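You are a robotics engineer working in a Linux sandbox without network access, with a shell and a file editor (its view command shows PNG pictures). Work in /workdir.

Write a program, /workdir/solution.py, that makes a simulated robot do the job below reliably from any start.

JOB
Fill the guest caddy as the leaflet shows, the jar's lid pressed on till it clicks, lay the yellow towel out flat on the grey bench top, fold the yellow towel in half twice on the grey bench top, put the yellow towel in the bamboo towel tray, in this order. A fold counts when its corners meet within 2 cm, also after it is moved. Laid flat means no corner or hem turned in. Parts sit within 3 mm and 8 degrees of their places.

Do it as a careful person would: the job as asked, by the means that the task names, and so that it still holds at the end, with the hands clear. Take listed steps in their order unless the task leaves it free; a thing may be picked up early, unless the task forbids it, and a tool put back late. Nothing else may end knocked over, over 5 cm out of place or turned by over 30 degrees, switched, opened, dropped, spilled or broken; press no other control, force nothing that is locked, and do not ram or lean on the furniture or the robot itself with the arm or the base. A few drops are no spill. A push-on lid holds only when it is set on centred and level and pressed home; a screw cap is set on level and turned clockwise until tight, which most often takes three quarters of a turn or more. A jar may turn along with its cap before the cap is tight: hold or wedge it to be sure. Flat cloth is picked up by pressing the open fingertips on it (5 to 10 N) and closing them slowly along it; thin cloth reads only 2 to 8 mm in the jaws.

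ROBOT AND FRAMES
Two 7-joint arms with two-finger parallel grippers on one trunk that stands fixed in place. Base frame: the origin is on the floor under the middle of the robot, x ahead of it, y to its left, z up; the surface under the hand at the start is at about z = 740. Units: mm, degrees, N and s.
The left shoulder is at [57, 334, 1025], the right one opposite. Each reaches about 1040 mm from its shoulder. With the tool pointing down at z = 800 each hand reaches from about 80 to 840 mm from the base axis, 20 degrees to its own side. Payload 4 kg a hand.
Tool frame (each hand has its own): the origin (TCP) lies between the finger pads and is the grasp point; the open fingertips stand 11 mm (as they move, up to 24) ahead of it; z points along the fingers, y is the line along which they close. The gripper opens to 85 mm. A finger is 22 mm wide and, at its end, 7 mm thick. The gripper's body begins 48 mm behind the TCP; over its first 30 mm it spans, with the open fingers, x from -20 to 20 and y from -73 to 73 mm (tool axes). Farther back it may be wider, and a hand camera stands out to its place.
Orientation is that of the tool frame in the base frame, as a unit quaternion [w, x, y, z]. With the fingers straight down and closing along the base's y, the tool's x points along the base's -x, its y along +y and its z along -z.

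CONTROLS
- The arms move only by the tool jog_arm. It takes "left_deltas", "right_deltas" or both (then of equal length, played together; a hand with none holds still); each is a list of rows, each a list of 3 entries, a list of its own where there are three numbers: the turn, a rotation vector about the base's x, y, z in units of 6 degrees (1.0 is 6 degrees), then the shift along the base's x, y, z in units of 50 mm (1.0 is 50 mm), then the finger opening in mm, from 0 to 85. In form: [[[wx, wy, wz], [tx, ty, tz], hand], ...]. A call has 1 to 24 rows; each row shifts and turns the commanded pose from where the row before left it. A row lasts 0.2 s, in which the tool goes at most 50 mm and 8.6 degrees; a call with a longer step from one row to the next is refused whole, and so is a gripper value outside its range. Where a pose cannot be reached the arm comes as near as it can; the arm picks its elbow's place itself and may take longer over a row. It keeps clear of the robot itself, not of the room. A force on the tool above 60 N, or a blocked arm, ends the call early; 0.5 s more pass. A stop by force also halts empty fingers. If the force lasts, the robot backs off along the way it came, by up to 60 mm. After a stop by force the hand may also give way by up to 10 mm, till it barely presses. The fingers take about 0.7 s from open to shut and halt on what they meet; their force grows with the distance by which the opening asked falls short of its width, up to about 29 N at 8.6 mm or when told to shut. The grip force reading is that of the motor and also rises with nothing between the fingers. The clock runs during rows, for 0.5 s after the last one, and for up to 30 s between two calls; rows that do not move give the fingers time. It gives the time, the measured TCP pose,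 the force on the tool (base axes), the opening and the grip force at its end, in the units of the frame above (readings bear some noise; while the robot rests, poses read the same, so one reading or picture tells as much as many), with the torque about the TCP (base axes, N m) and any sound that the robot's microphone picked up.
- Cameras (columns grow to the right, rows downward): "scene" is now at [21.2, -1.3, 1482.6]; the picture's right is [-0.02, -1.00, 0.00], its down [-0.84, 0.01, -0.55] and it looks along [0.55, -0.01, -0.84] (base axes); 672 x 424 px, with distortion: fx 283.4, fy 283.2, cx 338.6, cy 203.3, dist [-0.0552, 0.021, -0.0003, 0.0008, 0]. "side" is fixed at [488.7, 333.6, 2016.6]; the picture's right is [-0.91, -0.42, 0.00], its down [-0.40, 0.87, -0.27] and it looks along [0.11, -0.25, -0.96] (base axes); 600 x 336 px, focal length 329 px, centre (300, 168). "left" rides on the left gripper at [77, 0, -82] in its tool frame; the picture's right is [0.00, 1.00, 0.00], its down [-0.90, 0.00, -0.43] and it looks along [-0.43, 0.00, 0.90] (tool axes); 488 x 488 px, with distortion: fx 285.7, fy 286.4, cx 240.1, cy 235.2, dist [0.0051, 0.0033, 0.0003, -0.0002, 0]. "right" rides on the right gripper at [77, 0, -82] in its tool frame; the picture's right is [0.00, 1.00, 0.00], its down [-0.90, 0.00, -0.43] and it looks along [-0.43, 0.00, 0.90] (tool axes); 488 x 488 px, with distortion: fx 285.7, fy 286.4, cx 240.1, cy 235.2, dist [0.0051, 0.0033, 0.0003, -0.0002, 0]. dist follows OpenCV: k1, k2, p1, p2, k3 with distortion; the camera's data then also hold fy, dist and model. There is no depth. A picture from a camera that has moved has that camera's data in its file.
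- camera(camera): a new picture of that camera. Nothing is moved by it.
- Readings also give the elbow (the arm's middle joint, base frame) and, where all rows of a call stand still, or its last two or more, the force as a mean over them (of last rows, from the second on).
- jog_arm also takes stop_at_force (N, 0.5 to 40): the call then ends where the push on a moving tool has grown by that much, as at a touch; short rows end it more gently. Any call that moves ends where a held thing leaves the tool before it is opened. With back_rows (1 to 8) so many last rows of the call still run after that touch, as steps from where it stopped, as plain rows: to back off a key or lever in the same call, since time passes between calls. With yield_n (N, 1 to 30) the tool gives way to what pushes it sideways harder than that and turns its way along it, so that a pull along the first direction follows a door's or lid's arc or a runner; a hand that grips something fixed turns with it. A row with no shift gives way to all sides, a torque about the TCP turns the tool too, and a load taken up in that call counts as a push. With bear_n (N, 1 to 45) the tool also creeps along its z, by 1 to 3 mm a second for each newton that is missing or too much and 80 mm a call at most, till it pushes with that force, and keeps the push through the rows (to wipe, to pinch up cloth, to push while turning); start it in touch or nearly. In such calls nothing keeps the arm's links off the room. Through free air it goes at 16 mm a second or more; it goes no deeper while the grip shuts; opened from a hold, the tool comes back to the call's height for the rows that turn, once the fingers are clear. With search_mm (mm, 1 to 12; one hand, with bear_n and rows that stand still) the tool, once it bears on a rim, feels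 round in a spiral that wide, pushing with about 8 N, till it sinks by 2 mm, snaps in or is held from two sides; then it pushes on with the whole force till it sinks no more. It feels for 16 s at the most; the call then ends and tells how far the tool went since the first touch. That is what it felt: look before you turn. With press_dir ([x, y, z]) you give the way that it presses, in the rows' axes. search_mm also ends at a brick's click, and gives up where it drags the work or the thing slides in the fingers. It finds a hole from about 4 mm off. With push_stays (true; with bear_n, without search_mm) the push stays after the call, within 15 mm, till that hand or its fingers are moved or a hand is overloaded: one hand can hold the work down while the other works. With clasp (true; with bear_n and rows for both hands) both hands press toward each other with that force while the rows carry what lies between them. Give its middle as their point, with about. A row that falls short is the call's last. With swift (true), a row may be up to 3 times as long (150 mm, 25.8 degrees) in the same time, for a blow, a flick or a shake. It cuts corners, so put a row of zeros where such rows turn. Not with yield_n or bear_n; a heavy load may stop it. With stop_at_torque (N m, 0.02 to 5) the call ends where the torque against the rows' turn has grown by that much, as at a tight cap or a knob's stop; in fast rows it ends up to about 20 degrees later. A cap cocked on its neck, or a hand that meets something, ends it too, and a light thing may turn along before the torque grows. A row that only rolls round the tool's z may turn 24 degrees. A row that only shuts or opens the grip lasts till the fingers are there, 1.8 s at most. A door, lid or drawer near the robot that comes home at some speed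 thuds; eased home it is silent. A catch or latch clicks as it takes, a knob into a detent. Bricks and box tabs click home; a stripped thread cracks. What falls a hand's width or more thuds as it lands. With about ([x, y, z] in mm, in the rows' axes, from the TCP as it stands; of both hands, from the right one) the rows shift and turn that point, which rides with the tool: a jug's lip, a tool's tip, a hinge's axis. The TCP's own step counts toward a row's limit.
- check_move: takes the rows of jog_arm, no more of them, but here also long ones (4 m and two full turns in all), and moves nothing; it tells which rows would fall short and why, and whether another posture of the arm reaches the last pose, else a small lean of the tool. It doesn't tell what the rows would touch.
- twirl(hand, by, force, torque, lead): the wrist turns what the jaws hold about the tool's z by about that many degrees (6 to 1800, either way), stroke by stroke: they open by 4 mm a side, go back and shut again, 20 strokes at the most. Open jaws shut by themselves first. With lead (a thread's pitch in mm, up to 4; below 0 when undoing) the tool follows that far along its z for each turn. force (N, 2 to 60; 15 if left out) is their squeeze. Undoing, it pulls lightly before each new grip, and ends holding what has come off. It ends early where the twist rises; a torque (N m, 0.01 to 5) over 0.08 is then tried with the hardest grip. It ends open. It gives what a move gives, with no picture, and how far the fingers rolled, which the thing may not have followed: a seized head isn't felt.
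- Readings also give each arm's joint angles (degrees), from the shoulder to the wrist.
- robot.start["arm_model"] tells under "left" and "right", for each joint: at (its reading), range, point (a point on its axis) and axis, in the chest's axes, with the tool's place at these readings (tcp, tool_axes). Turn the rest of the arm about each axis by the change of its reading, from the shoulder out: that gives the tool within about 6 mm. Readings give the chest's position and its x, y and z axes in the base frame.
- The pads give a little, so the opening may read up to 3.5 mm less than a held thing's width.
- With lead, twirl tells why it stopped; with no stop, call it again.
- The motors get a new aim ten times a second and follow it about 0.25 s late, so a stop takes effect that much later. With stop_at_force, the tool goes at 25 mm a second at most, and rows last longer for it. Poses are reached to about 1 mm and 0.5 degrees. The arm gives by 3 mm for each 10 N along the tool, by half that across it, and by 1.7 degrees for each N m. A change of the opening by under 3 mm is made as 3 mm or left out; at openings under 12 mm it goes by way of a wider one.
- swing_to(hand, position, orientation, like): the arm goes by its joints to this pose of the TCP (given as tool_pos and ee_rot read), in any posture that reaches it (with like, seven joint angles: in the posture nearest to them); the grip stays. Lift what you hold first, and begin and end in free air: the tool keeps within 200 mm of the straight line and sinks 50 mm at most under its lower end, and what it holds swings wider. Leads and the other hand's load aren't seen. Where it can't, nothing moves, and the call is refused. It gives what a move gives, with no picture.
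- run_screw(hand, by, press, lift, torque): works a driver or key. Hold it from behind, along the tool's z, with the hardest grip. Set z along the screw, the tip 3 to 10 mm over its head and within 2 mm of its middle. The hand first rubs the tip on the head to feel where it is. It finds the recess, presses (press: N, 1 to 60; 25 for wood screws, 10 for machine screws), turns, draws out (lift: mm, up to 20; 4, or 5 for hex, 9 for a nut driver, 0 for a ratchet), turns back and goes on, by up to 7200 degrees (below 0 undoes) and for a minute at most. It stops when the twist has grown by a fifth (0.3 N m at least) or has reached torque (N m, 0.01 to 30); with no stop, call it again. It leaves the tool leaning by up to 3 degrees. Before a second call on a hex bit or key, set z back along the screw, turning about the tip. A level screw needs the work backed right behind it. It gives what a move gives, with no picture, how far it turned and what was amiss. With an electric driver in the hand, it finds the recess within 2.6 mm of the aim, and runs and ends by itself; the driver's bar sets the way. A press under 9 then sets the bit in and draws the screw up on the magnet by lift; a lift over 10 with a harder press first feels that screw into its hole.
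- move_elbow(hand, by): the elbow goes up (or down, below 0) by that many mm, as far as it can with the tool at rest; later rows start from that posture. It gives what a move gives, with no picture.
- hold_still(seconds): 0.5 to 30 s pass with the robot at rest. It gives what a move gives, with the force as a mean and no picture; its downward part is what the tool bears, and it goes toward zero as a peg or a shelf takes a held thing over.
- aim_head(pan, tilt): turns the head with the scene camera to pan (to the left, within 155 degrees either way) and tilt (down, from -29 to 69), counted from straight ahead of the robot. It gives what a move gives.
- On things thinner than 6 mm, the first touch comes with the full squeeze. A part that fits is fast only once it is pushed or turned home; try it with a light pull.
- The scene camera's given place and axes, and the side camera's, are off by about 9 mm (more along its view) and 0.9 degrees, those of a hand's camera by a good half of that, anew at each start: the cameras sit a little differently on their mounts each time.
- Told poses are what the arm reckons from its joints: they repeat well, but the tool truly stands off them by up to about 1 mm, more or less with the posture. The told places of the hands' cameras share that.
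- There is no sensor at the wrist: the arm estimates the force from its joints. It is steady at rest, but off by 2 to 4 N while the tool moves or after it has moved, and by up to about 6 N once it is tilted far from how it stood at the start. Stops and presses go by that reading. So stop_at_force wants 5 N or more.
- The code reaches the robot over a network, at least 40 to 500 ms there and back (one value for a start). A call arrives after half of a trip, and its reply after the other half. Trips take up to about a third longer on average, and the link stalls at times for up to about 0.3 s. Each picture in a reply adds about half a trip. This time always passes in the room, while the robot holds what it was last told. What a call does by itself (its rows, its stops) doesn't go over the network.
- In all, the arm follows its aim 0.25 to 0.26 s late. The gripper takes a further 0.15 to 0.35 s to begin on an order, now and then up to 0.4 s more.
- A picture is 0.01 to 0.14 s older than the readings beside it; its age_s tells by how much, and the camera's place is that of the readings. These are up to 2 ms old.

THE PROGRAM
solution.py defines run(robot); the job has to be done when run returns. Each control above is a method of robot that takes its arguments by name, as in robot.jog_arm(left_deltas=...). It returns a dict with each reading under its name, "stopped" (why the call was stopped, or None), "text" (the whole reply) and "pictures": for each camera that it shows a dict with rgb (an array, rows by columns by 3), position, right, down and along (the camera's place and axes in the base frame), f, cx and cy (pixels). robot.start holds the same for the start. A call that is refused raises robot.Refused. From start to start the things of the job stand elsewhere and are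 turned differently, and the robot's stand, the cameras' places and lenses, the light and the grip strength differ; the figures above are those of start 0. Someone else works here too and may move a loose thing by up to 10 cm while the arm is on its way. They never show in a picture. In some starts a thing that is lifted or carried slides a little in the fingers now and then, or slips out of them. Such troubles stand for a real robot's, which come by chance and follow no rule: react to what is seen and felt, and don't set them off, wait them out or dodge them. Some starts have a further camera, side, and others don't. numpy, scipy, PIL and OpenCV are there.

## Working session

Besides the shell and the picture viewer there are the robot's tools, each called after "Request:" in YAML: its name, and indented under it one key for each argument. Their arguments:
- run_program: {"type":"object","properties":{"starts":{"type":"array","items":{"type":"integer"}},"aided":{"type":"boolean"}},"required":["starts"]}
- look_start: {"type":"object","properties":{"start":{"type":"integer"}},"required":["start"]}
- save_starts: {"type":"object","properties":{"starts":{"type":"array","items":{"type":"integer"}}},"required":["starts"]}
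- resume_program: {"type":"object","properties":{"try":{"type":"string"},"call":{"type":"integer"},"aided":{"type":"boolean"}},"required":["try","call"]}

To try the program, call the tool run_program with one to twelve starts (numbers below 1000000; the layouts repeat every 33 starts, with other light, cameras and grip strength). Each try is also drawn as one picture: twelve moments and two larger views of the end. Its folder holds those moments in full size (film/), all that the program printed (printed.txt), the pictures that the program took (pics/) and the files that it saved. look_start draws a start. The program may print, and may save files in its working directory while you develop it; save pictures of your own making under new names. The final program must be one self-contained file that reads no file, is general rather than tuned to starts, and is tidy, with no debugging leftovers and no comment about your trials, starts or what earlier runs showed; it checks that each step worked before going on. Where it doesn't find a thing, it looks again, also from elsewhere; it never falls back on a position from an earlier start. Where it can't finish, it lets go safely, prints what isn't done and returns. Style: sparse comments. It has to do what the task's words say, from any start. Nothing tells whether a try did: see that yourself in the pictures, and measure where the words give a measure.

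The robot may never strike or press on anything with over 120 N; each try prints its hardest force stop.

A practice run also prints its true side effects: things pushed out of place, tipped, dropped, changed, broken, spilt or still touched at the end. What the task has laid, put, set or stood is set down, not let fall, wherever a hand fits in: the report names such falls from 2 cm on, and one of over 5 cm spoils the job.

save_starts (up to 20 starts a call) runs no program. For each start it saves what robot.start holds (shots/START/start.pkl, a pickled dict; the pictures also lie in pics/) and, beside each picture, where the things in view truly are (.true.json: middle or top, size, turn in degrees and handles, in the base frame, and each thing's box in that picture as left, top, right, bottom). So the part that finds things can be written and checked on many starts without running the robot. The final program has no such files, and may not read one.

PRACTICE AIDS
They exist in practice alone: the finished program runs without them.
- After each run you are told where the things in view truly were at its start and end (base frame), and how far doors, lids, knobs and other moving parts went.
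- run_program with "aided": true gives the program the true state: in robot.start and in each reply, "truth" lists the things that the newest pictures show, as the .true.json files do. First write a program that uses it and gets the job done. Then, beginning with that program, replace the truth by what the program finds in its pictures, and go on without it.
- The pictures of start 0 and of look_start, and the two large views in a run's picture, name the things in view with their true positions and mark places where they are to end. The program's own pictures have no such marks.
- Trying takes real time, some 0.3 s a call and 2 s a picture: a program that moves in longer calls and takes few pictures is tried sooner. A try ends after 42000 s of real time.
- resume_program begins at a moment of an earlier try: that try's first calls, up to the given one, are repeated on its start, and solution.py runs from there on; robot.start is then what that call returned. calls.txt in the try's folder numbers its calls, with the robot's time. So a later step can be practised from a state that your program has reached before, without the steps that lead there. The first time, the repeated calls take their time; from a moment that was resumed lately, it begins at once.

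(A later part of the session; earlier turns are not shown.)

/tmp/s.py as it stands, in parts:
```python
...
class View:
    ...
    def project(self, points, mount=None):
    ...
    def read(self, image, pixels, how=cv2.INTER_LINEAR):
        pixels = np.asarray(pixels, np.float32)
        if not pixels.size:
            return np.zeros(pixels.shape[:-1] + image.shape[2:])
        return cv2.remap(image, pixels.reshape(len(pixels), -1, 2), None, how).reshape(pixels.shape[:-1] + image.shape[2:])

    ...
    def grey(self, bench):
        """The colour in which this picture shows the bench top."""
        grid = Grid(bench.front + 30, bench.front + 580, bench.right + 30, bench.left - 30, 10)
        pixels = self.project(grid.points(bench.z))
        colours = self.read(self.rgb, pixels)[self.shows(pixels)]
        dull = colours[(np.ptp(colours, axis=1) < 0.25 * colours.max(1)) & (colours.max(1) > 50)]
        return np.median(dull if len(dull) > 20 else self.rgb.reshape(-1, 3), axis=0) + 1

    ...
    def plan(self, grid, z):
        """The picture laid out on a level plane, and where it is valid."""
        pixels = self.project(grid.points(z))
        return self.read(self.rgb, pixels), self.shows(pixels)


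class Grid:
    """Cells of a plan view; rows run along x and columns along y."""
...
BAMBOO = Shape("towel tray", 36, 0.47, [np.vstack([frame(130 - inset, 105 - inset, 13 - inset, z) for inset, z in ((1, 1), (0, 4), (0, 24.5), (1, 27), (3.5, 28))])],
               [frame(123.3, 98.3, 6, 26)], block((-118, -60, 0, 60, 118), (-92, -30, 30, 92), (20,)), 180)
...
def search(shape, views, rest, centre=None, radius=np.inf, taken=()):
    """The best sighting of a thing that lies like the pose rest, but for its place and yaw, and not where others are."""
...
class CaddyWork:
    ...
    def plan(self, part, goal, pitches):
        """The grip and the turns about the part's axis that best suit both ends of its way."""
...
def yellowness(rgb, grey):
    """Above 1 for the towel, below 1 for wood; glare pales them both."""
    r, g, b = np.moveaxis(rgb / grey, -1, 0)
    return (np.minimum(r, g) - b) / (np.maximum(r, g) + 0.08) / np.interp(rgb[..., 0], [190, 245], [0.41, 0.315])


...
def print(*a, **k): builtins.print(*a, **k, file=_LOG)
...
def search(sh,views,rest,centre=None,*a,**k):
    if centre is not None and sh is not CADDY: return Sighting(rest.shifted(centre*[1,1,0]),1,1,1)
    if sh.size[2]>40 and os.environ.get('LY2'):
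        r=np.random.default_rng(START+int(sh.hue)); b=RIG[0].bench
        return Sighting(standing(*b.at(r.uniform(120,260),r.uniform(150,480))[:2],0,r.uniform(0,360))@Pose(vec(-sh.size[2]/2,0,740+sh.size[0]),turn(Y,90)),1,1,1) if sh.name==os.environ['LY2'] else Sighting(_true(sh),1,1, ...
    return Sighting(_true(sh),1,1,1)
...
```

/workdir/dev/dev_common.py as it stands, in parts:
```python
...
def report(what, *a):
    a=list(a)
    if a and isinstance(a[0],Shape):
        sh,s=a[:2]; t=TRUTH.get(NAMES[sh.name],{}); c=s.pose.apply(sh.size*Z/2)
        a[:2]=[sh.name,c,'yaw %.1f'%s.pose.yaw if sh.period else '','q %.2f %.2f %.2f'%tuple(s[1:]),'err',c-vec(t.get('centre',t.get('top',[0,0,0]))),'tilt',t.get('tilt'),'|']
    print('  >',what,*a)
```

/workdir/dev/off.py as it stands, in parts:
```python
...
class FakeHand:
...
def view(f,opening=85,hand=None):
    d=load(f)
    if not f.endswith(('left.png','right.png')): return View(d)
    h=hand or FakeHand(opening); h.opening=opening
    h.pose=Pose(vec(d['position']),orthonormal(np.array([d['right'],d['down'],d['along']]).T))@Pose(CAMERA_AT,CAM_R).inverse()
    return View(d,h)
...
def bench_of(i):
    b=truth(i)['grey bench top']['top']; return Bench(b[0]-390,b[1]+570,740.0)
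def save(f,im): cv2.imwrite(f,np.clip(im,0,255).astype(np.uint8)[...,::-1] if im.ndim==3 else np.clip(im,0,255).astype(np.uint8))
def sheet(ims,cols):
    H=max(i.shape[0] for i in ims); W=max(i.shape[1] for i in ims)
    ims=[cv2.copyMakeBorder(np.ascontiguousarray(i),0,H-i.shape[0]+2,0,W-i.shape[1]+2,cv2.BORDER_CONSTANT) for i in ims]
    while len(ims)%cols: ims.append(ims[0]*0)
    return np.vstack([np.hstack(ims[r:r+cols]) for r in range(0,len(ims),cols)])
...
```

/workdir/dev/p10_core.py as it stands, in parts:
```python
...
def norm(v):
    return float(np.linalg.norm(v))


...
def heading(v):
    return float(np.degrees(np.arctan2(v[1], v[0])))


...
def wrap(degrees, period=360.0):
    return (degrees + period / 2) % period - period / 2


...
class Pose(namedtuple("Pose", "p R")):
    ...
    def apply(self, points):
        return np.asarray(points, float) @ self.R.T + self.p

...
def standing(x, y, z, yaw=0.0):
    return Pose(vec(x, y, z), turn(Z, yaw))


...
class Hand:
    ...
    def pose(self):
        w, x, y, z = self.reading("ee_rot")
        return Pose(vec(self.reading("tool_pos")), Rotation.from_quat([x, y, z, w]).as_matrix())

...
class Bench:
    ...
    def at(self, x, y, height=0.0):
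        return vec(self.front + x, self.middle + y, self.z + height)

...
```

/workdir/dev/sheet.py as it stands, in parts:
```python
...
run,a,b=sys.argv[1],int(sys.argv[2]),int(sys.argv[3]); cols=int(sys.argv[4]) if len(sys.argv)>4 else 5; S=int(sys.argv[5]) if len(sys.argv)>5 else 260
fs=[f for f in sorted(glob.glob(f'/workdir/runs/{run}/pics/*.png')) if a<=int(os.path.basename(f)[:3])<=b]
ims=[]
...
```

View /tmp/sheet.png

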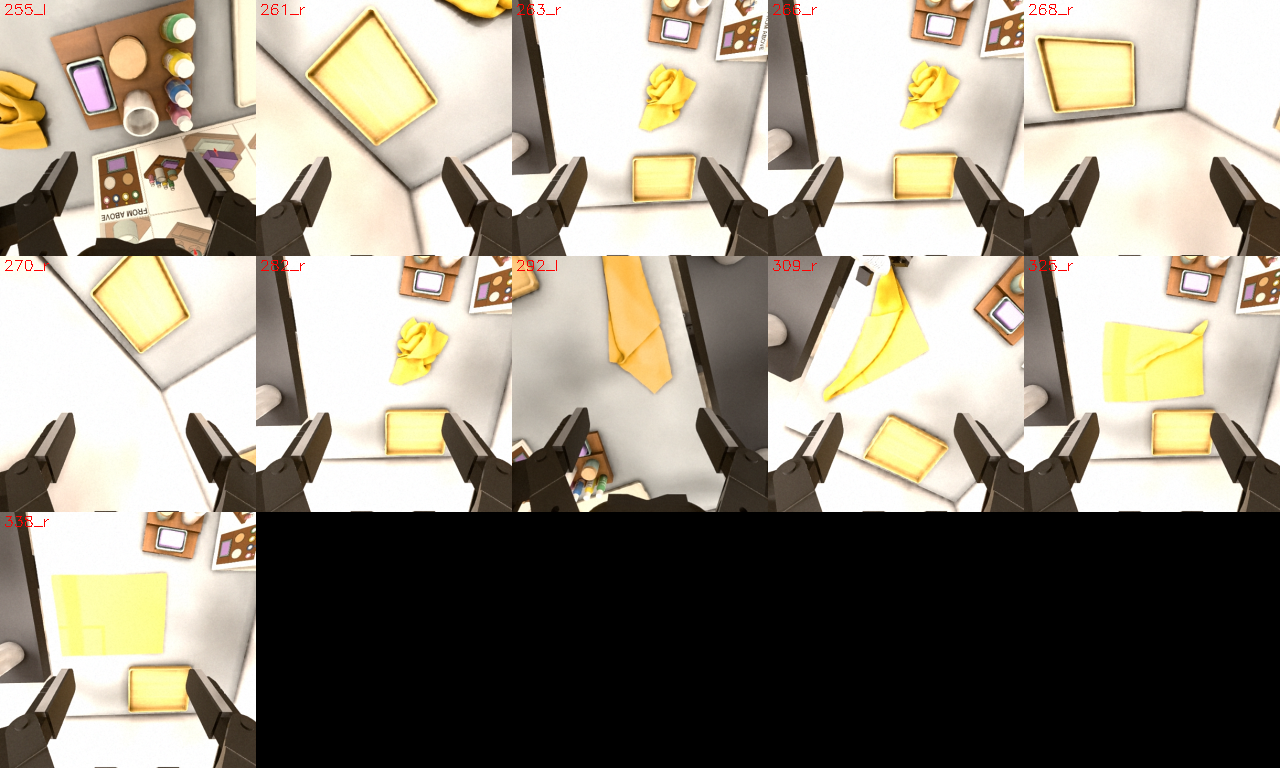

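```bash
cd /workdir; cat dev/off.py | head -50; sed -n 1,68p dev/p40_outline.py; sed -n 110,140p dev/p20_vision.py; sed -n 368,432p dev/p10_core.py
```

```text
# offline helpers: load the parts of the program and saved pictures
import sys,json,glob,os,pickle,re
for part in sorted(glob.glob('/workdir/dev/p[1-8][0-9]_*.py')): exec(compile(open(part).read(),part,'exec'))
np.set_printoptions(precision=2, suppress=True, linewidth=200)
CAM_R=np.array([[0,1,0],[-np.cos(np.radians(25.5)),0,-np.sin(np.radians(25.5))],[-np.sin(np.radians(25.5)),0,np.cos(np.radians(25.5))]]).T
class FakeHand:
    def __init__(s,opening=85,mount=None,bench=None): s.bench=bench; s.rig=s; s.opening=opening; s.mount=np.zeros(6) if mount is None else mount
def load(f):
    d=json.load(open(f[:-4]+'.json')); d['rgb']=cv2.imread(f)[:,:,::-1].copy(); return d
def view(f,opening=85,hand=None):
    d=load(f)
    if not f.endswith(('left.png','right.png')): return View(d)
    h=hand or FakeHand(opening); h.opening=opening
    h.pose=Pose(vec(d['position']),orthonormal(np.array([d['right'],d['down'],d['along']]).T))@Pose(CAMERA_AT,CAM_R).inverse()
    return View(d,h)
def truth(i):
    T={}
    for f in glob.glob(f'/workdir/shots/{i%33}/pics/*.true.json'):
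        for t in json.load(open(f))['things']: T[t['name']]=t
    return T
def bench_of(i):
    b=truth(i)['grey bench top']['top']; return Bench(b[0]-390,b[1]+570,740.0)
def save(f,im): cv2.imwrite(f,np.clip(im,0,255).astype(np.uint8)[...,::-1] if im.ndim==3 else np.clip(im,0,255).astype(np.uint8))
def sheet(ims,cols):
    H=max(i.shape[0] for i in ims); W=max(i.shape[1] for i in ims)
    ims=[cv2.copyMakeBorder(np.ascontiguousarray(i),0,H-i.shape[0]+2,0,W-i.shape[1]+2,cv2.BORDER_CONSTANT) for i in ims]
    while len(ims)%cols: ims.append(ims[0]*0)
    return np.vstack([np.hstack(ims[r:r+cols]) for r in range(0,len(ims),cols)])
def draw_outline(v,o,b,z=743,box=None,s=1.2,extra=()):
    lo,hi=(o.rim.min(0)-40,o.rim.max(0)+40) if box is None else map(np.array,box)
    g=Grid(lo[0],hi[0],lo[1],hi[1],1/s); im=np.ascontiguousarray(np.clip(v.plan(g,z)[0],0,255).astype(np.uint8)[::-1,::-1])
    px=lambda p:(int(round((hi[1]-p[1])*s)),int(round((hi[0]-p[0])*s)))
    for p,bl in zip(o.rim[::3],o.blind[::3]): cv2.circle(im,px(p),0,(255,0,255) if bl else (0,0,0),-1)
    for c in o.corners:
        for sd in c.sides: cv2.line(im,px(c.p),px(c.p+sd),(0,0,255),1)
        cv2.line(im,px(c.p),px(c.p+28*c.inward),(255,0,0),1); cv2.putText(im,'%d'%c.angle,px(c.p-14*c.inward),0,.45,(255,0,0),1)
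    for p in extra: cv2.circle(im,px(p),3,(0,160,0),-1)
    return im

NAMES={'green bottle':'green shampoo bottle','yellow bottle':'yellow conditioner bottle','blue bottle':'blue shower gel bottle','pink bottle':'pink body milk bottle','jar':'cotton pad jar','tumbler':'white tumbler','soap dish':'guest soap dish','soap':'lavender soap bar','lid':'wooden jar lid','caddy':'walnut guest caddy','towel tray':'bamboo towel tray'}
def overlay(v,items,s=2,box=None):
    im=cv2.resize(np.clip(v.rgb,0,255).astype(np.uint8),None,fx=s,fy=s,interpolation=cv2.INTER_CUBIC); pts=[]
    for sh,p in items:
        q,n,vis=v.trace(p,sh.contour(p,v)); pts.append(q)
        for a,ok in zip((q+.5)*s-.5,vis): cv2.circle(im,tuple(np.round(a).astype(int)),1 if s>2 else 0,(255,0,0) if ok else (0,0,255),-1)
    if box:
        c=np.clip((np.vstack(pts).mean(0)*s).astype(int),box//2,488*s-box//2); im=im[c[1]-box//2:c[1]+box//2,c[0]-box//2:c[0]+box//2]
    return im[::-1,::-1]


# ---------------------------------------------------------------- seeing the towel

TOWEL_SHORT, TOWEL_LONG = 294.0, 392.0
Corner = namedtuple("Corner", "p inward angle sides")


class Quad(namedtuple("Quad", "points corners gap")):
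    """Far left, near left, near right and far right; corners has None where the outline has no square one."""

    @property
    def sides(self):
        """Lengths of the left, near, right and far side."""
        return np.linalg.norm(np.roll(self.points, -1, 0) - self.points, axis=1)

    @property
    def yaw(self):
        return heading(self.points[0] - self.points[1] + self.points[3] - self.points[2])


def yellowness(rgb, grey):
    """Above 1 for the towel, below 1 for wood; glare pales them both."""
    r, g, b = np.moveaxis(rgb / grey, -1, 0)
    return (np.minimum(r, g) - b) / (np.maximum(r, g) + 0.08) / np.interp(rgb[..., 0], [190, 245], [0.41, 0.315])


def fit_line(points):
    middle = points.mean(0)
    along = np.linalg.svd(points - middle, full_matrices=False)[2][0]
    return middle, along * np.sign(along @ (points[-1] - points[0]))


def cross(a, b):
    return a[..., 0] * b[..., 1] - a[..., 1] * b[..., 0]


def meet(first, second):
    (p, u), (q, v) = first, second
    return p + u * cross(q - p, v) / cross(u, v)


def see_towel(views, bench, z, wooden, cell=1.5):
    """The outline of the largest yellow patch, laid on a level plane; near wooden things it has to be more yellow."""
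    grid = Grid(bench.front - 60, bench.front + BENCH_DEPTH - 60, bench.right, bench.left, cell)
    score, light, seen = np.zeros(grid.shape), np.zeros(grid.shape), np.zeros(grid.shape, bool)
    doubtful = np.uint8(grid.points(z)[..., 0] < bench.front + 5)
    for view in views:
        rgb, valid = view.plan(grid, z)
        fresh = valid & ~seen
        score[fresh] = yellowness(rgb[fresh], view.grey(bench))
        light[fresh] = np.log(rgb[fresh][:, :2].mean(1) + 5)
        seen |= valid
        eye = view.camera().p
        for points in wooden:
            shadow = eye + (points - eye) * (z - eye[2]) / (points[:, 2:] - eye[2])
            hull = cv2.convexHull(np.int32((shadow[:, :2] - grid.origin)[:, ::-1] / cell))
            cv2.polylines(cv2.fillPoly(doubtful, [hull], 1), [hull], True, 1, round(30 / cell))
    core = cv2.morphologyEx(np.uint8(score > 0.65 + 0.35 * doubtful), cv2.MORPH_OPEN, np.ones((3, 3)))
    count, labels = cv2.connectedComponents(cv2.dilate(core, np.ones((5, 5))) & (score > 0.6))
    weight = np.bincount(labels[(core > 0) & (score > 1)], minlength=count)
    if weight.max() * cell ** 2 < 2500:
        return None
    mask = (labels == weight.argmax()).astype(np.uint8)
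    cells = max(cv2.findContours(mask, cv2.RETR_EXTERNAL, cv2.CHAIN_APPROX_NONE)[0], key=len)[:, 0, ::-1]
    blind = cv2.dilate((~seen).astype(np.uint8), np.ones((7, 7)), borderValue=1)[tuple(cells.T)] > 0
    return Outline(gaussian_filter1d(grid.place(cells), 1.2, axis=0, mode="wrap"), blind, grid, light)

        steps = np.arange(-reach - 0.75, reach + 0.76, 0.25)
        probes = pixels[:, None] + steps[:, None] * normals[:, None]
        profile = sum(self.read(self.rgb, probes + side * normals[:, None, ::-1] * [1, -1], cv2.INTER_CUBIC) for side in (-1, 0, 1))
        slope = np.linalg.norm(profile[:, 4:] - profile[:, :-4], axis=2) / 3
        before, here, after = slope[:, :-2], slope[:, 1:-1], slope[:, 2:]
        peaks = here * ((here >= before) & (here >= after)) / (1 + (steps[3:-3] / reach) ** 2)
        at = np.arange(len(pixels)), peaks.argmax(1)
        between = 0.125 * (before[at] - after[at]) / np.minimum(before[at] - 2 * here[at] + after[at], -1e-6)
        return pixels + normals * (steps[3:-3][at[1]] + between)[:, None], peaks[at] > 3

    def plan(self, grid, z):
        """The picture laid out on a level plane, and where it is valid."""
        pixels = self.project(grid.points(z))
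        return self.read(self.rgb, pixels), self.shows(pixels)


class Grid:
    """Cells of a plan view; rows run along x and columns along y."""

    def __init__(self, x0, x1, y0, y1, cell):
        self.origin, self.cell = vec(x0, y0), cell
        self.shape = int((x1 - x0) / cell) + 1, int((y1 - y0) / cell) + 1

    def place(self, cells):
        return self.origin + np.asarray(cells, float) * self.cell

    def points(self, z):
        return np.dstack([self.place(np.dstack(np.indices(self.shape))), np.full(self.shape, z)])
            self.move(goal)

        if opening != self.grip:
            self.grip = float(opening)
            self.stay(1)

    def stay(self, rows, **options):
        self.rig.play({self: [(self.pose, self.grip)] * rows}, **options)

    def park(self):
        self.travel(self.eased(Pose(self.rig.bench.at(170, self.side * 360, 280), facing(self.side * 80))))

    def look(self):
        view = View(self.rig.picture(self.name), self)
        if self.grey is None:
            self.grey = view.grey(self.rig.bench)
        return view

    def look_at(self, target, yaw, pitch, distance):
        """Takes a picture with a point in the middle of the part that the fingers leave free."""
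        for aside, more in itertools.product((0, -25, 25, -50, 50), (0, 12, -12, 24)):
            R = facing(yaw + aside, pitch + more)
            pose = Pose(target - R @ (CAMERA_AT + distance * turn(Y, -10) @ Z), R)
            if self.route(pose)[0] < 5:
                self.travel(pose, grip=85)
                return self.look()
        raise Trouble(f"the {self.name} hand cannot look at {target.round()}")


class Rig:
    """The robot, with its newest readings."""

    def __init__(self, robot):
        self.robot = robot
        self.state = dict(robot.start)
        self.stopped, self.sounds = None, []
        self.hands = self.left, self.right = Hand(self, "left"), Hand(self, "right")
        self.views = [View(picture) for name, picture in self.state["pictures"].items() if name not in ("left", "right")]
        self.bench, self.obstacles = find_bench(self.views), []

    def leave_walls(self):
        for hand in self.hands:
            if self.bench.room(hand.pose.p) < 120:
                hand.shift(hand.side * Y * (self.bench.room(hand.pose.p) - 120))

    def resurvey(self, views):
        self.views += views
        self.bench = find_bench(self.views, self.bench)
        report("bench", vars(self.bench))

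    def call(self, control, **arguments):
        try:
            reply = getattr(self.robot, control)(**arguments)
        except self.robot.Refused as refusal:
            raise Trouble(f"{control} was refused: {refusal}") from refusal
        self.state.update(reply)
        self.stopped = reply.get("stopped")
        if reply.get("heard"):
            self.sounds.append(str(reply["heard"]))
        return reply

    def picture(self, camera):
        return self.call("camera", camera=camera)["pictures"][camera]
```

```bash
cd /workdir; cat > dev/t26.py <<'E'
exec(open('/workdir/dev/off.py').read())
def report(*a): pass
for d in sorted(glob.glob('/workdir/runs/07[34]_start*')):
    s=int(d.split('start')[1]); b=bench_of(s); T=b.at(420,-440)
    fs=sorted(f for f in glob.glob(d+'/pics/*_right.png') if '000_' not in f)
    h=FakeHand(85,np.full(6,1e-6),b); h.grey=view(fs[0],85,h).grey(b); f=fs[3]; v=view(f,85,h)
    sg=search(BAMBOO,[v],standing(0,0,740)); tp=standing(*T)
    px=v.project(tp.apply(BAMBOO.paint))[None]; ch=v.read(v.chroma,px)[0]; m=np.median(ch,0)
    g=Grid(T[0]-110,T[0]+110,T[1]-85,T[1]+85,3); rgb,ok=v.plan(g,746); y=yellowness(rgb[ok],v.grey(b))
    print(s,f[-13:-4],'grey',h.grey.round(),v.grey(b).round(),'err',(sg.pose.p-T)[:2].round(),round(wrap(sg.pose.yaw,180)),'q %.2f %.2f %.2f'%sg[1:],'hue %.0f sat %.2f'%(heading(m),norm(m)),'rgb',np.median(rgb[ok],0).round(),'yel',np.percentile(y,[50,95]).round(2))
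E
python3 dev/t26.py
```

```text
264 032_right grey [172. 174. 167.] [160. 163. 160.] err [ 1. -7.] 0 q 0.72 0.90 1.00 hue 35 sat 0.48 rgb [217. 180. 120.] yel [0.67 0.72]
265 033_right grey [124. 138. 146.] [140. 156. 166.] err [10.  9.] 0 q 0.84 0.72 1.00 hue 36 sat 0.48 rgb [195. 174. 121.] yel [0.68 0.74]
266 032_right grey [152. 149. 138.] [151. 149. 139.] err [-1. -5.] 0 q 0.69 0.76 1.00 hue 36 sat 0.54 rgb [211. 169. 104.] yel [0.7  0.73]
267 035_right grey [162. 166. 157.] [156. 161. 153.] err [ 3. -3.] 0 q 0.75 0.76 1.00 hue 37 sat 0.53 rgb [220. 183. 113.] yel [0.75 0.78]
268 037_right grey [178. 173. 164.] [205. 201. 193.] err [ 5. -0.] 0 q 0.83 0.71 1.00 hue 36 sat 0.48 rgb [254. 226. 149.] yel [0.85 0.91]
269 031_right grey [168. 168. 160.] [166. 168. 161.] err [-8. -8.] 0 q 0.63 0.67 1.00 hue 37 sat 0.54 rgb [228. 186. 117.] yel [0.76 0.79]
270 033_right grey [148. 144. 133.] [165. 161. 149.] err [9. 2.] 0 q 0.79 0.65 1.00 hue 36 sat 0.48 rgb [230. 182. 113.] yel [0.73 0.78]
271 033_right grey [153. 158. 157.] [156. 162. 163.] err [ 3. -3.] 0 q 0.90 0.62 1.00 hue 37 sat 0.62 rgb [213. 177. 117.] yel [0.71 0.75]
272 035_right grey [138. 138. 132.] [147. 148. 144.] err [11. -1.] 0 q 0.73 0.88 1.00 hue 37 sat 0.51 rgb [205. 167. 106.] yel [0.69 0.73]
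273 033_right grey [133. 131. 125.] [146. 145. 140.] err [ 8. -6.] -1 q 0.79 0.91 1.00 hue 35 sat 0.52 rgb [209. 167. 106.] yel [0.7  0.74]
274 034_right grey [182. 188. 190.] [179. 186. 191.] err [-2. -6.] 0 q 0.65 0.90 1.00 hue 36 sat 0.55 rgb [236. 201. 139.] yel [0.73 0.77]
275 033_right grey [164. 165. 160.] [182. 184. 181.] err [16. -2.] -1 q 0.77 0.88 1.00 hue 35 sat 0.47 rgb [228. 187. 122.] yel [0.71 0.77]
300 225_right grey [173. 174. 159.] [164. 165. 151.] err [ 4. -8.] 0 q 0.70 0.79 1.00 hue 37 sat 0.56 rgb [227. 188. 117.] yel [0.71 0.78]
309 234_right grey [149. 158. 162.] [180. 193. 202.] err [ 6. -0.] 0 q 0.80 0.80 1.00 hue 36 sat 0.55 rgb [249. 216. 149.] yel [0.8  0.85]
313 235_right grey [129. 126. 121.] [140. 137. 133.] err [15. -6.] 0 q 0.78 0.71 1.00 hue 37 sat 0.58 rgb [185. 144.  87.] yel [0.71 0.78]
314 256_right grey [158. 165. 165.] [151. 158. 159.] err [ 1. -9.] 0 q 0.68 0.84 1.00 hue 36 sat 0.53 rgb [207. 175. 119.] yel [0.66 0.69]
321 224_right grey [146. 142. 133.] [148. 144. 138.] err [6. 5.] -1 q 0.89 0.60 0.99 hue 36 sat 0.50 rgb [206. 163. 102.] yel [0.69 0.73]
322 238_right grey [165. 173. 176.] [185. 197. 202.] err [12.  8.] 0 q 0.53 0.94 1.00 hue 35 sat 0.45 rgb [251. 217. 153.] yel [0.75 0.8 ]
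324 261_right grey [249. 237. 222.] [255. 253. 227.] err [-100.    2.] -1 q 0.54 0.28 0.77 hue 43 sat 0.44 rgb [254. 254. 190.] yel [0.48 0.91]
325 257_right grey [159. 160. 152.] [186. 189. 183.] err [6. 0.] 0 q 0.58 0.82 1.00 hue 37 sat 0.53 rgb [254. 214. 139.] yel [0.81 0.84]
326 257_right grey [159. 152. 139.] [180. 174. 161.] err [-2.  5.] 0 q 0.64 0.85 1.00 hue 36 sat 0.47 rgb [243. 193. 125.] yel [0.73 0.81]
327 263_right grey [172. 178. 175.] [159. 165. 164.] err [-1. -0.] 0 q 0.86 0.78 1.00 hue 36 sat 0.52 rgb [204. 171. 110.] yel [0.69 0.73]
328 455_right grey [146. 154. 156.] [138. 145. 148.] err [3. 1.] 0 q 0.81 0.75 1.00 hue 36 sat 0.49 rgb [197. 169. 116.] yel [0.64 0.69]
329 240_right grey [158. 163. 156.] [175. 181. 176.] err [ 3. -7.] 1 q 0.79 0.67 1.00 hue 38 sat 0.61 rgb [222. 185. 114.] yel [0.77 0.82]
```

```bash
cd /workdir; for d in runs/073_*; do echo $d; grep -E '^OFFS.*(laid|free)|> span \[' $d/log.txt | cut -c1-110; done; grep -h -c . runs/0[4-7]*/solution.py >/dev/null; for r in $(ls runs | cut -c1-3 | uniq | tail -32); do echo -n "$r:$(ls -d runs/${r}_* | wc -l) "; done
```

```text
runs/073_start264
OFFS slack 1.5 twist 0 laid0 L-13+10 +5 R-12+10 +7 w 297 297 top 767.0
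OFFS free L-13+11 +5 R-12+10 +7 w 296 297 top 760.0
  > span [439.4  -4.2] [ 252.5 -251.1] 309.7 [296.4 296.5]
runs/073_start265
runs/073_start266
OFFS slack 1.5 twist 0 laid0 L-14+12 +0 R -6+13 +8 w 297 297 top 771.0
OFFS free L-12+13 +0 R -5+12 +8 w 296 297 top 759.0
  > span [434.7  -5.8] [ 253.6 -259.6] 311.9 [296.3 299.8]
runs/073_start267
OFFS slack 3.0 twist 0 laid0 L-13 +4 +5 R -5 +3 +6 w 297 299 top 769.0
OFFS slack 3.0 twist -18 laid1 L-11 +3 +6 R+12 +2 +8 w 297 298 top 769.0
runs/073_start268
OFFS slack 1.5 twist 0 laid0 L-20 +6 +0 R-16 +3 +4 w 296 299 top 769.0
OFFS slack 1.5 twist -18 laid1 L-15 +6 +0 R-10 +5 +7 w 297 298 top 769.0
runs/073_start269
OFFS slack 3.0 twist 0 laid0 L -9+16 +0 R-14+18 +1 w 297 295 top 767.0
OFFS slack 0.0 twist 0 laid1 L-17+12 +0 R-13+14 +4 w 298 296 top 767.0
OFFS free L-17+12 +0 R-13+14 +4 w 297 296 top 758.0
  > span [435.    2.7] [ 244.3 -242.8] 310.9 [298.2 294.8]
runs/073_start270
OFFS slack 1.5 twist 0 laid0 L-12+12 +5 R -4+12 +6 w 297 298 top 769.0
OFFS free L-10+12 +5 R -3+13 +6 w 298 298 top 756.0
  > span [432.   -2.3] [ 250.2 -255.9] 312.0 [296.8 300.5]
runs/073_start271
OFFS slack 3.0 twist 0 laid0 L-10 +9 +6 R -9 +6 +6 w 296 299 top 768.0
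OFFS slack 3.0 twist -18 laid1 L -4+10 +7 R -0+10 +7 w 299 299 top 768.0
OFFS free L -4+10 +7 R -0+10 +7 w 298 298 top 756.0
  > span [427.3  -4.2] [ 242.6 -250.9] 308.2 [296.9 298.6]
runs/073_start272
OFFS slack 1.5 twist 0 laid0 L-10+10 +8 R-18+13 +5 w 298 295 top 769.0
OFFS free L-10 +9 +8 R-18+14 +6 w 299 294 top 761.0
  > span [433.4  -5.6] [ 250.7 -256.4] 310.3 [294.1 298.9]
runs/073_start273
OFFS slack 3.0 twist 0 laid0 L-15 +5 +2 R-17 +4 +1 w 297 299 top 768.0
OFFS slack 3.0 twist -18 laid1 L -6 +7 +6 R -1 +6 +6 w 297 298 top 768.0
runs/073_start274
OFFS slack 1.5 twist 0 laid0 L-14+11 +0 R-16+10 +1 w 298 298 top 769.0
OFFS free L-14+11 +0 R-17+10 +2 w 297 298 top 760.0
  > span [431.2  -9.5] [ 245.5 -256.6] 309.1 [295.2 298.7]
runs/073_start275
OFFS slack 3.0 twist 0 laid0 L-14 +9 +0 R-15 +7 +0 w 296 297 top 769.0
OFFS slack 3.0 twist -18 laid1 L-10 +8 +0 R -9 +7 +2 w 295 297 top 769.0
043:1 044:1 045:1 046:1 047:12 048:12 049:12 050:1 051:1 052:1 053:1 054:12 055:1 056:1 057:1 058:1 059:1 060:1 061:1 062:12 063:1 064:1 065:1 066:1 067:1 068:1 069:1 070:1 071:1 072:12 073:12 074:12 
```

```bash
cd /workdir; cat > dev/t27.py <<'E'
exec(open('/workdir/dev/off.py').read())
ims=[]
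for d in sorted(glob.glob('/workdir/runs/074_start*')):
    s=int(d.split('start')[1]); b=bench_of(s)
    fs=sorted(glob.glob(d+'/pics/*t.png')); i=max(k for k,f in enumerate(fs) if f.endswith('left.png')); f=fs[i-1]
    v=view(f); P=standing(*b.at(135,-125),-36)
    x,y=np.meshgrid(np.arange(250,-40,-1.0),np.arange(200,-200,-1.0),indexing='ij')
    im=v.read(v.rgb,v.project(P.apply(np.stack([x,y,0*x+6],-1).reshape(-1,3)).reshape(*x.shape,3)))
    g=im[...,:2].mean(2); g=cv2.GaussianBlur(g,(0,0),0.8); g=128+6*(g-cv2.GaussianBlur(g,(0,0),6))
    im=np.ascontiguousarray(np.clip(0.5*im+0.5*g[...,None],0,255).astype(np.uint8)); cv2.putText(im,str(s)+' '+f[-13:-10],(3,14),0,.5,(255,0,0),1); ims.append(im)
save('/tmp/sheet.png',sheet(ims,3))
E
python3 dev/t27.py
```

```text
(no output)
```

View /tmp/sheet.png

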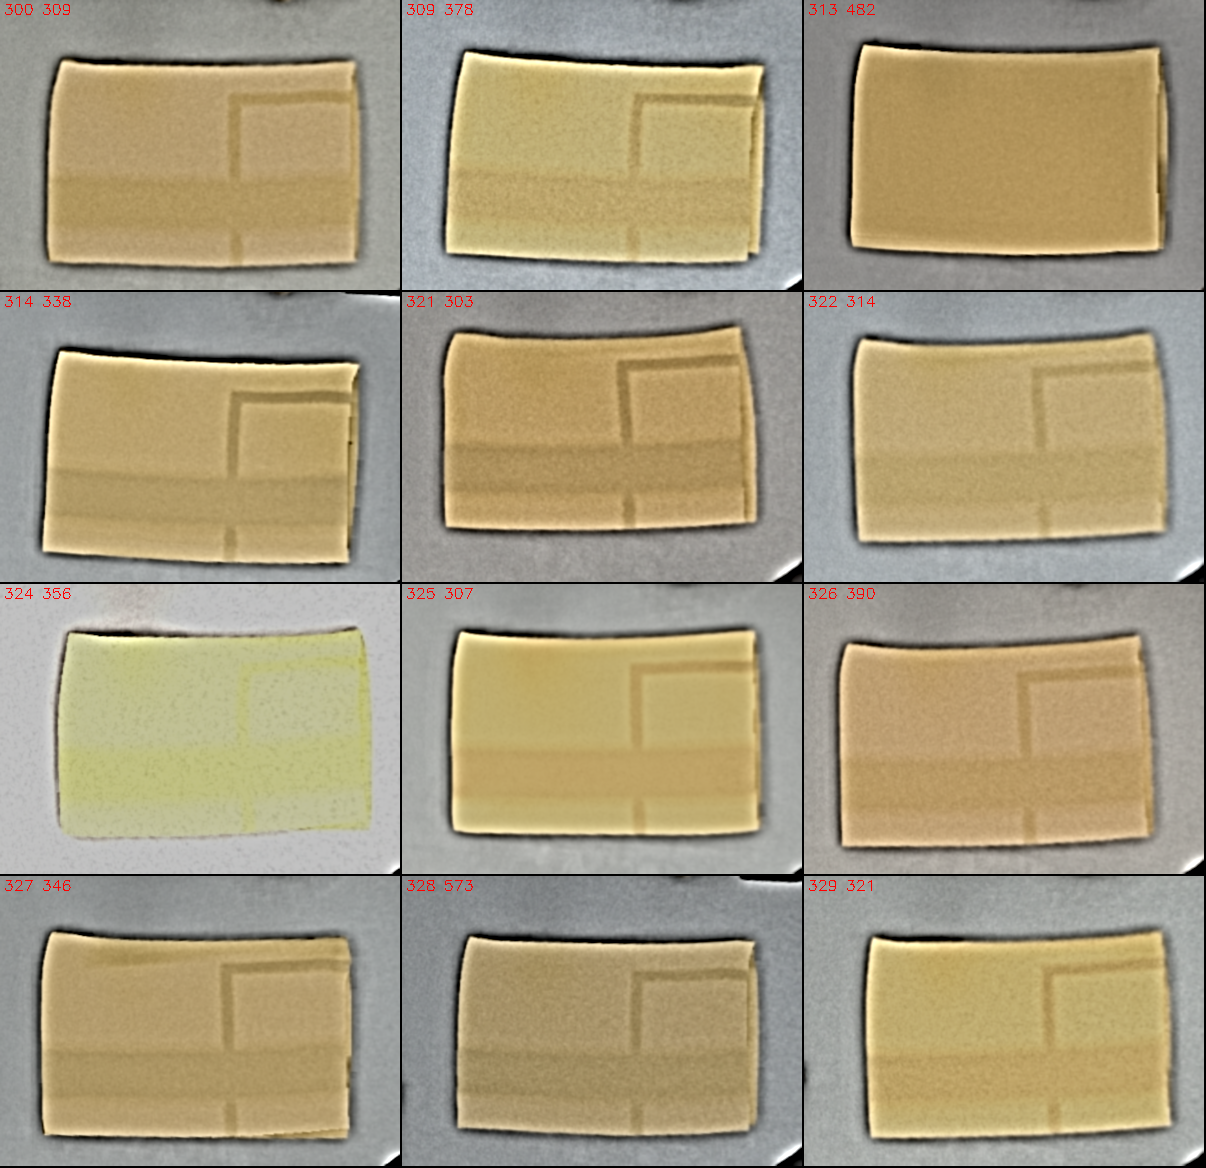

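```bash
cd /workdir; cat dev/m1.py | head -40; python3 dev/m1.py 072 2>&1 | cut -c1-200 | head -40; grep -h -B1 -A1 'SKEW, TWIST\|SKEW, ' runs/072_start*/solution.py | head -4
```

```text
import sys,glob,re,numpy as np
for run in sys.argv[1:]:
  for d in sorted(glob.glob(f'/workdir/runs/{run}_start*')):
    log=open(d+'/log.txt').read()
    if 'SCORE fold1' not in log: continue
    seg=log.split('SCORE flat')[1].split('SCORE fold1')[0]
    c=np.array(eval(re.search(r'SCORE flat.*?(\[\[.*\]\])',log)[1]),float)[:,:2]; m=c.mean(0)
    I={('F' if p[0]>m[0] else 'N')+('L' if p[1]>m[1] else 'R'):i for i,p in enumerate(c)}
    f=np.array(eval(re.search(r'SCORE fold1.*?(\[\[.*\]\])',log)[1]),float)[:,:2]; ac=f[I['FL']]-f[I['FR']]; ac/=np.linalg.norm(ac); A=np.array([[ac[1],-ac[0]],ac])
    L0,L1,R0,R1=f[[I[k] for k in('FL','NL','FR','NR')]]@A.T
    pl=re.search(r'> plan ([\d.]+) (.*)',seg); H={h:(int(t),int(l),np.array(p.replace(',',' ').split(),float)) for h,t,l,p in re.findall(r"\('(\w+)', (-?\d+), (-?\d+), [\d.]+, array\(\[(.*?)\]",pl[2])}
    ml,mr=(c[I['FL']]+c[I['NL']])/2,(c[I['FR']]+c[I['NR']])/2; ac=(ml-mr)/np.linalg.norm(ml-mr); A=np.array([[ac[1],-ac[0]],ac])
    rows=[l for l in seg.split('\n') if 'bear_n' in l]; P=lambda l,h:np.array(re.search(rf' {h} \[(.*?)\]',l)[1].split(),float)
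    print(d[-3:],'L%+3.0f%+3.0f R%+3.0f%+3.0f'%(*(L1-L0),*(R1-R0)),'B' if (L1-L0)[1]>9 else 'A',{h[0]:v[:2] for h,v in H.items()},'aimL',(A@(H['left'][2]-ml)).round(),'aimR',(A@(H['right'][2]-mr)).round(),'at',(A@(P(rows[-1],'l')[:2]-ml)).round(),(A@(P(rows[-1],'r')[:2]-mr)).round(),re.findall(r'pinched (.*)',seg),'x%d'%m[0],'len',int(np.linalg.norm(c[I['FL']]-c[I['NL']])),int(np.linalg.norm(c[I['FR']]-c[I['NR']])))
231 L-14 +4 R -5 +2 A {'r': (-90, 0), 'l': (90, 0)} aimL [ -2. -15.] aimR [-3. 12.] at [ -1. -19.] [-1. 14.] ['[6.0, 6.5]'] x448 len 396 397
232 L -5+15 R-17+15 B {'r': (90, 0), 'l': (90, 0)} aimL [ -3. -16.] aimR [-2. 11.] at [ -2. -22.] [-0. 14.] ['[4.0, 4.0]'] x449 len 397 397
233 L-12+13 R-16+13 B {'r': (90, 0), 'l': (90, 0)} aimL [  0. -16.] aimR [ 1. 14.] at [  0. -20.] [ 3. 17.] ['[7.6, 4.4]'] x440 len 397 399
255 L-18 +5 R +2 +0 A {'r': (90, 0), 'l': (90, 0)} aimL [  2. -17.] aimR [ 3. 10.] at [  3. -22.] [ 6. 13.] ['[6.5, 6.5]'] x450 len 394 399
256 L -8+11 R-15+10 B {'r': (90, 0), 'l': (90, 0)} aimL [  1. -18.] aimR [ 0. 12.] at [  2. -22.] [ 3. 15.] ['[6.8, 7.2]'] x443 len 394 397
258 L -9 +5 R -1 +4 A {'r': (90, 0), 'l': (90, 0)} aimL [ -2. -13.] aimR [-3. 14.] at [ -1. -17.] [-1. 17.] ['[7.6, 8.4]'] x447 len 397 397
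261 L-27+17 R-32+18 B {'r': (90, 0), 'l': (90, 0)} aimL [ -2. -14.] aimR [-3. 14.] at [ -1. -18.] [-1. 17.] ['[6.0, 6.8]'] x447 len 390 398
263 L-10+12 R-19 +7 B {'r': (90, 0), 'l': (90, 0)} aimL [ -0. -16.] aimR [ 0. 13.] at [  0. -19.] [ 2. 16.] ['[8.0, 7.2]'] x443 len 396 398
HEM_RANGE = 35.0, 140.0
SKEW, BERTH_YAW = 39.0, -36.0
HALVED_DEPTH, SHORTFALL = 198.0, 24.0
--
```

```bash
cd /workdir; for f in dev/x4[1-9].py; do echo "== $f $(wc -l <$f)"; grep -E 'VARI|for .* in \(\(|^[A-Z]+ *=' $f | head -4 | cut -c1-260; done; for r in 063 064 065 066 067 068 069 070 071; do echo == $r; grep -h -E '^OFFS|^VAR|^==' runs/${r}_*/log.txt | grep -v 'hang\|touch' | head -14 | cut -c1-110; done
```

```text
== dev/x41.py 8
DROPS={139:('green bottle',.5),162:('blue bottle',.95)}
CAP=450
== dev/x42.py 55
MOCK='V' in os.environ
    arc=[(half-(top-V.sag*np.sin(np.radians(2*a)))*np.cos(np.radians(a)),(top-V.sag*np.sin(np.radians(2*a)))*np.sin(np.radians(a))+thick,t) for a,t in ((55,V.tilt*.7),(35,V.tilt))]+[(depth+V.short,V.final+thick,V.tilt)]
    pinches={h:Pinch(quad.points[i]+31*flat(home.yaw)-11*h.side*flat(home.yaw+90),home.yaw) for h,i in ((w.left,1),(w.right,2))}
    pinches={h:Pinch(start+32*ahead+i*behind,along,6,78,5) for h,i in ((w.right,15),(w.left,HALVED_DEPTH-30))}
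== dev/x43.py 1
== dev/x44.py 9
CAP=1e9
== dev/x45.py 49
MOCK='V' in os.environ
    w.rig.move({hand: [hand.eased(hand.pose.shifted(run * ahead + rise * Z)) for run, rise in ((45, 32), (70, 45))] for hand in w.holds}, step=8); snap(w)
    frames=[Pose(hem.blend(end,t).p,hem.blend(end,r).R) for t,r in ((0.3,0),(0.6,0.1),(0.85,0.5),(1,1))]
== dev/x46.py 55
MOCK='V' in os.environ
VAR=[dict(),dict(tl=30,tr=80),dict(tl=0,tr=80),dict(lat=60),dict(lat=-60),dict(line=22),dict(line=-22),dict(yaw=25),dict(yaw=-25),dict(roll=14),dict(roll=-14),dict(span=-16),dict(span=4),dict(tl=30,tr=30)]
VAR5=[dict(xb=b,e=e,t=t,r=r) for b,e,t,r in ((40,0,0,0),(40,14,0,0),(20,14,0,0),(60,14,0,0),(40,14,0,-4),(60,14,30,0),(20,14,-25,0),(40,-14,0,0),(40,14,0,0))]
CAP=430
== dev/x47.py 30
MOCK='V' in os.environ
CAP=1e9
== dev/x48.py 3
FULL=lambda s: False
CAP=400
SHORTFALL=45
== dev/x49.py 40
MOCK='V' in os.environ
    w.holds={h:Hold(h,Pinch(start+32*ahead+insets[h]*behind,along,6,78,5),t,0) for h,t in ((L,-90),(R,90))}
    def go(l,r,step=15,**k): rig.move({h:[pose(h,*s) for s in ss] for h,ss in ((L,l),(R,r)) if ss},step=step,**k)
    def by(l,r,step=8): rig.move({h:[h.eased(h.pose.shifted(vec(a*ahead,z))) for a,z in ss] for h,ss in ((L,l),(R,r)) if ss},step=step)
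== 063
== 064
== 065
== 066
== 067
== 068
== 069
== 070
== 071
```

```bash
cd /workdir; cat > dev/t28.py <<'E'
exec(open('/workdir/dev/off.py').read())
rows=[]
for s in (267,268,273,275,264,269,270,266):
    d=f'/workdir/runs/073_start{s}'; fs=sorted(glob.glob(d+'/pics/*.png'))
    i=next(k for k in range(5,len(fs)-2) if fs[k].endswith('left.png') and fs[k+1].endswith('right.png') and fs[k+2].endswith('scene.png'))
    ims=[]
    for f in fs[i:i+2]:
        im=cv2.imread(f)[60:380,84:404,::-1].astype(np.float32); g=im[...,:2].mean(2); g=g-cv2.GaussianBlur(g,(0,0),8); im=np.ascontiguousarray(np.clip(im+1.5*g[...,None],0,255).astype(np.uint8)); cv2.putText(im,str(s)+f[-9:-4],(3,14),0,.5,(255,0,0),1); ims.append(im)
    rows+=ims
save('/tmp/sheet.png',sheet(rows,4))
E
python3 dev/t28.py; for s in 267 268 273 275 264 269 270 266; do grep -h 'OFFS hang0\|OFFS touch0' runs/073_start$s/log.txt | cut -c1-50 | tr '\n' ' '; sed -n '/SCORE flat/,$p' runs/073_start$s/log.txt | grep -m1 pinched; done
```

```text
OFFS hang0 L-16 +2 -2 R-12 +0+17 w 294 297 top 958 OFFS touch0 L-12 +4 +5 R -6 +3 +4 w 296 296 top 89   > pinched [6.8, 4.0]
OFFS hang0 L -5 -0 +2 R-59 +7+18 w 295 294 top 956 OFFS touch0 L-20 +5 +0 R-17 +3 +1 w 295 297 top 89   > pinched [3.9, 8.7]
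OFFS hang0 L-15 +4 +1 R -1 +2+12 w 294 297 top 956 OFFS touch0 L-15 +5 +2 R-16 +4 +0 w 297 298 top 89   > pinched [6.3, 6.9]
OFFS hang0 L -8 +6 +0 R-42 +7+14 w 293 295 top 957 OFFS touch0 L-13 +9 +0 R-16 +8 -4 w 293 293 top 89   > pinched [4.1, 6.1]
OFFS hang0 L -6 +8 -2 R-16 +7 +3 w 291 292 top 955 OFFS touch0 L-12+11 +4 R-14+10 +6 w 294 295 top 89   > pinched [5.2, 6.6]
OFFS hang0 L -7+15 +2 R-36+14 +9 w 293 296 top 956 OFFS touch0 L-10+15 +0 R-18+18 +0 w 296 293 top 89   > pinched [4.0, 4.0]
OFFS hang0 L-18+15 +0 R-44+16 +2 w 296 296 top 956 OFFS touch0 L-11+13 +5 R-35+12+17 w 290 293 top 89   > pinched [5.2, 4.9]
OFFS hang0 L -4 +7 +1 R-33+10+11 w 295 294 top 956 OFFS touch0 L-13+14 +0 R-33+12+16 w 290 293 top 89   > pinched [4.0, 4.0]
```

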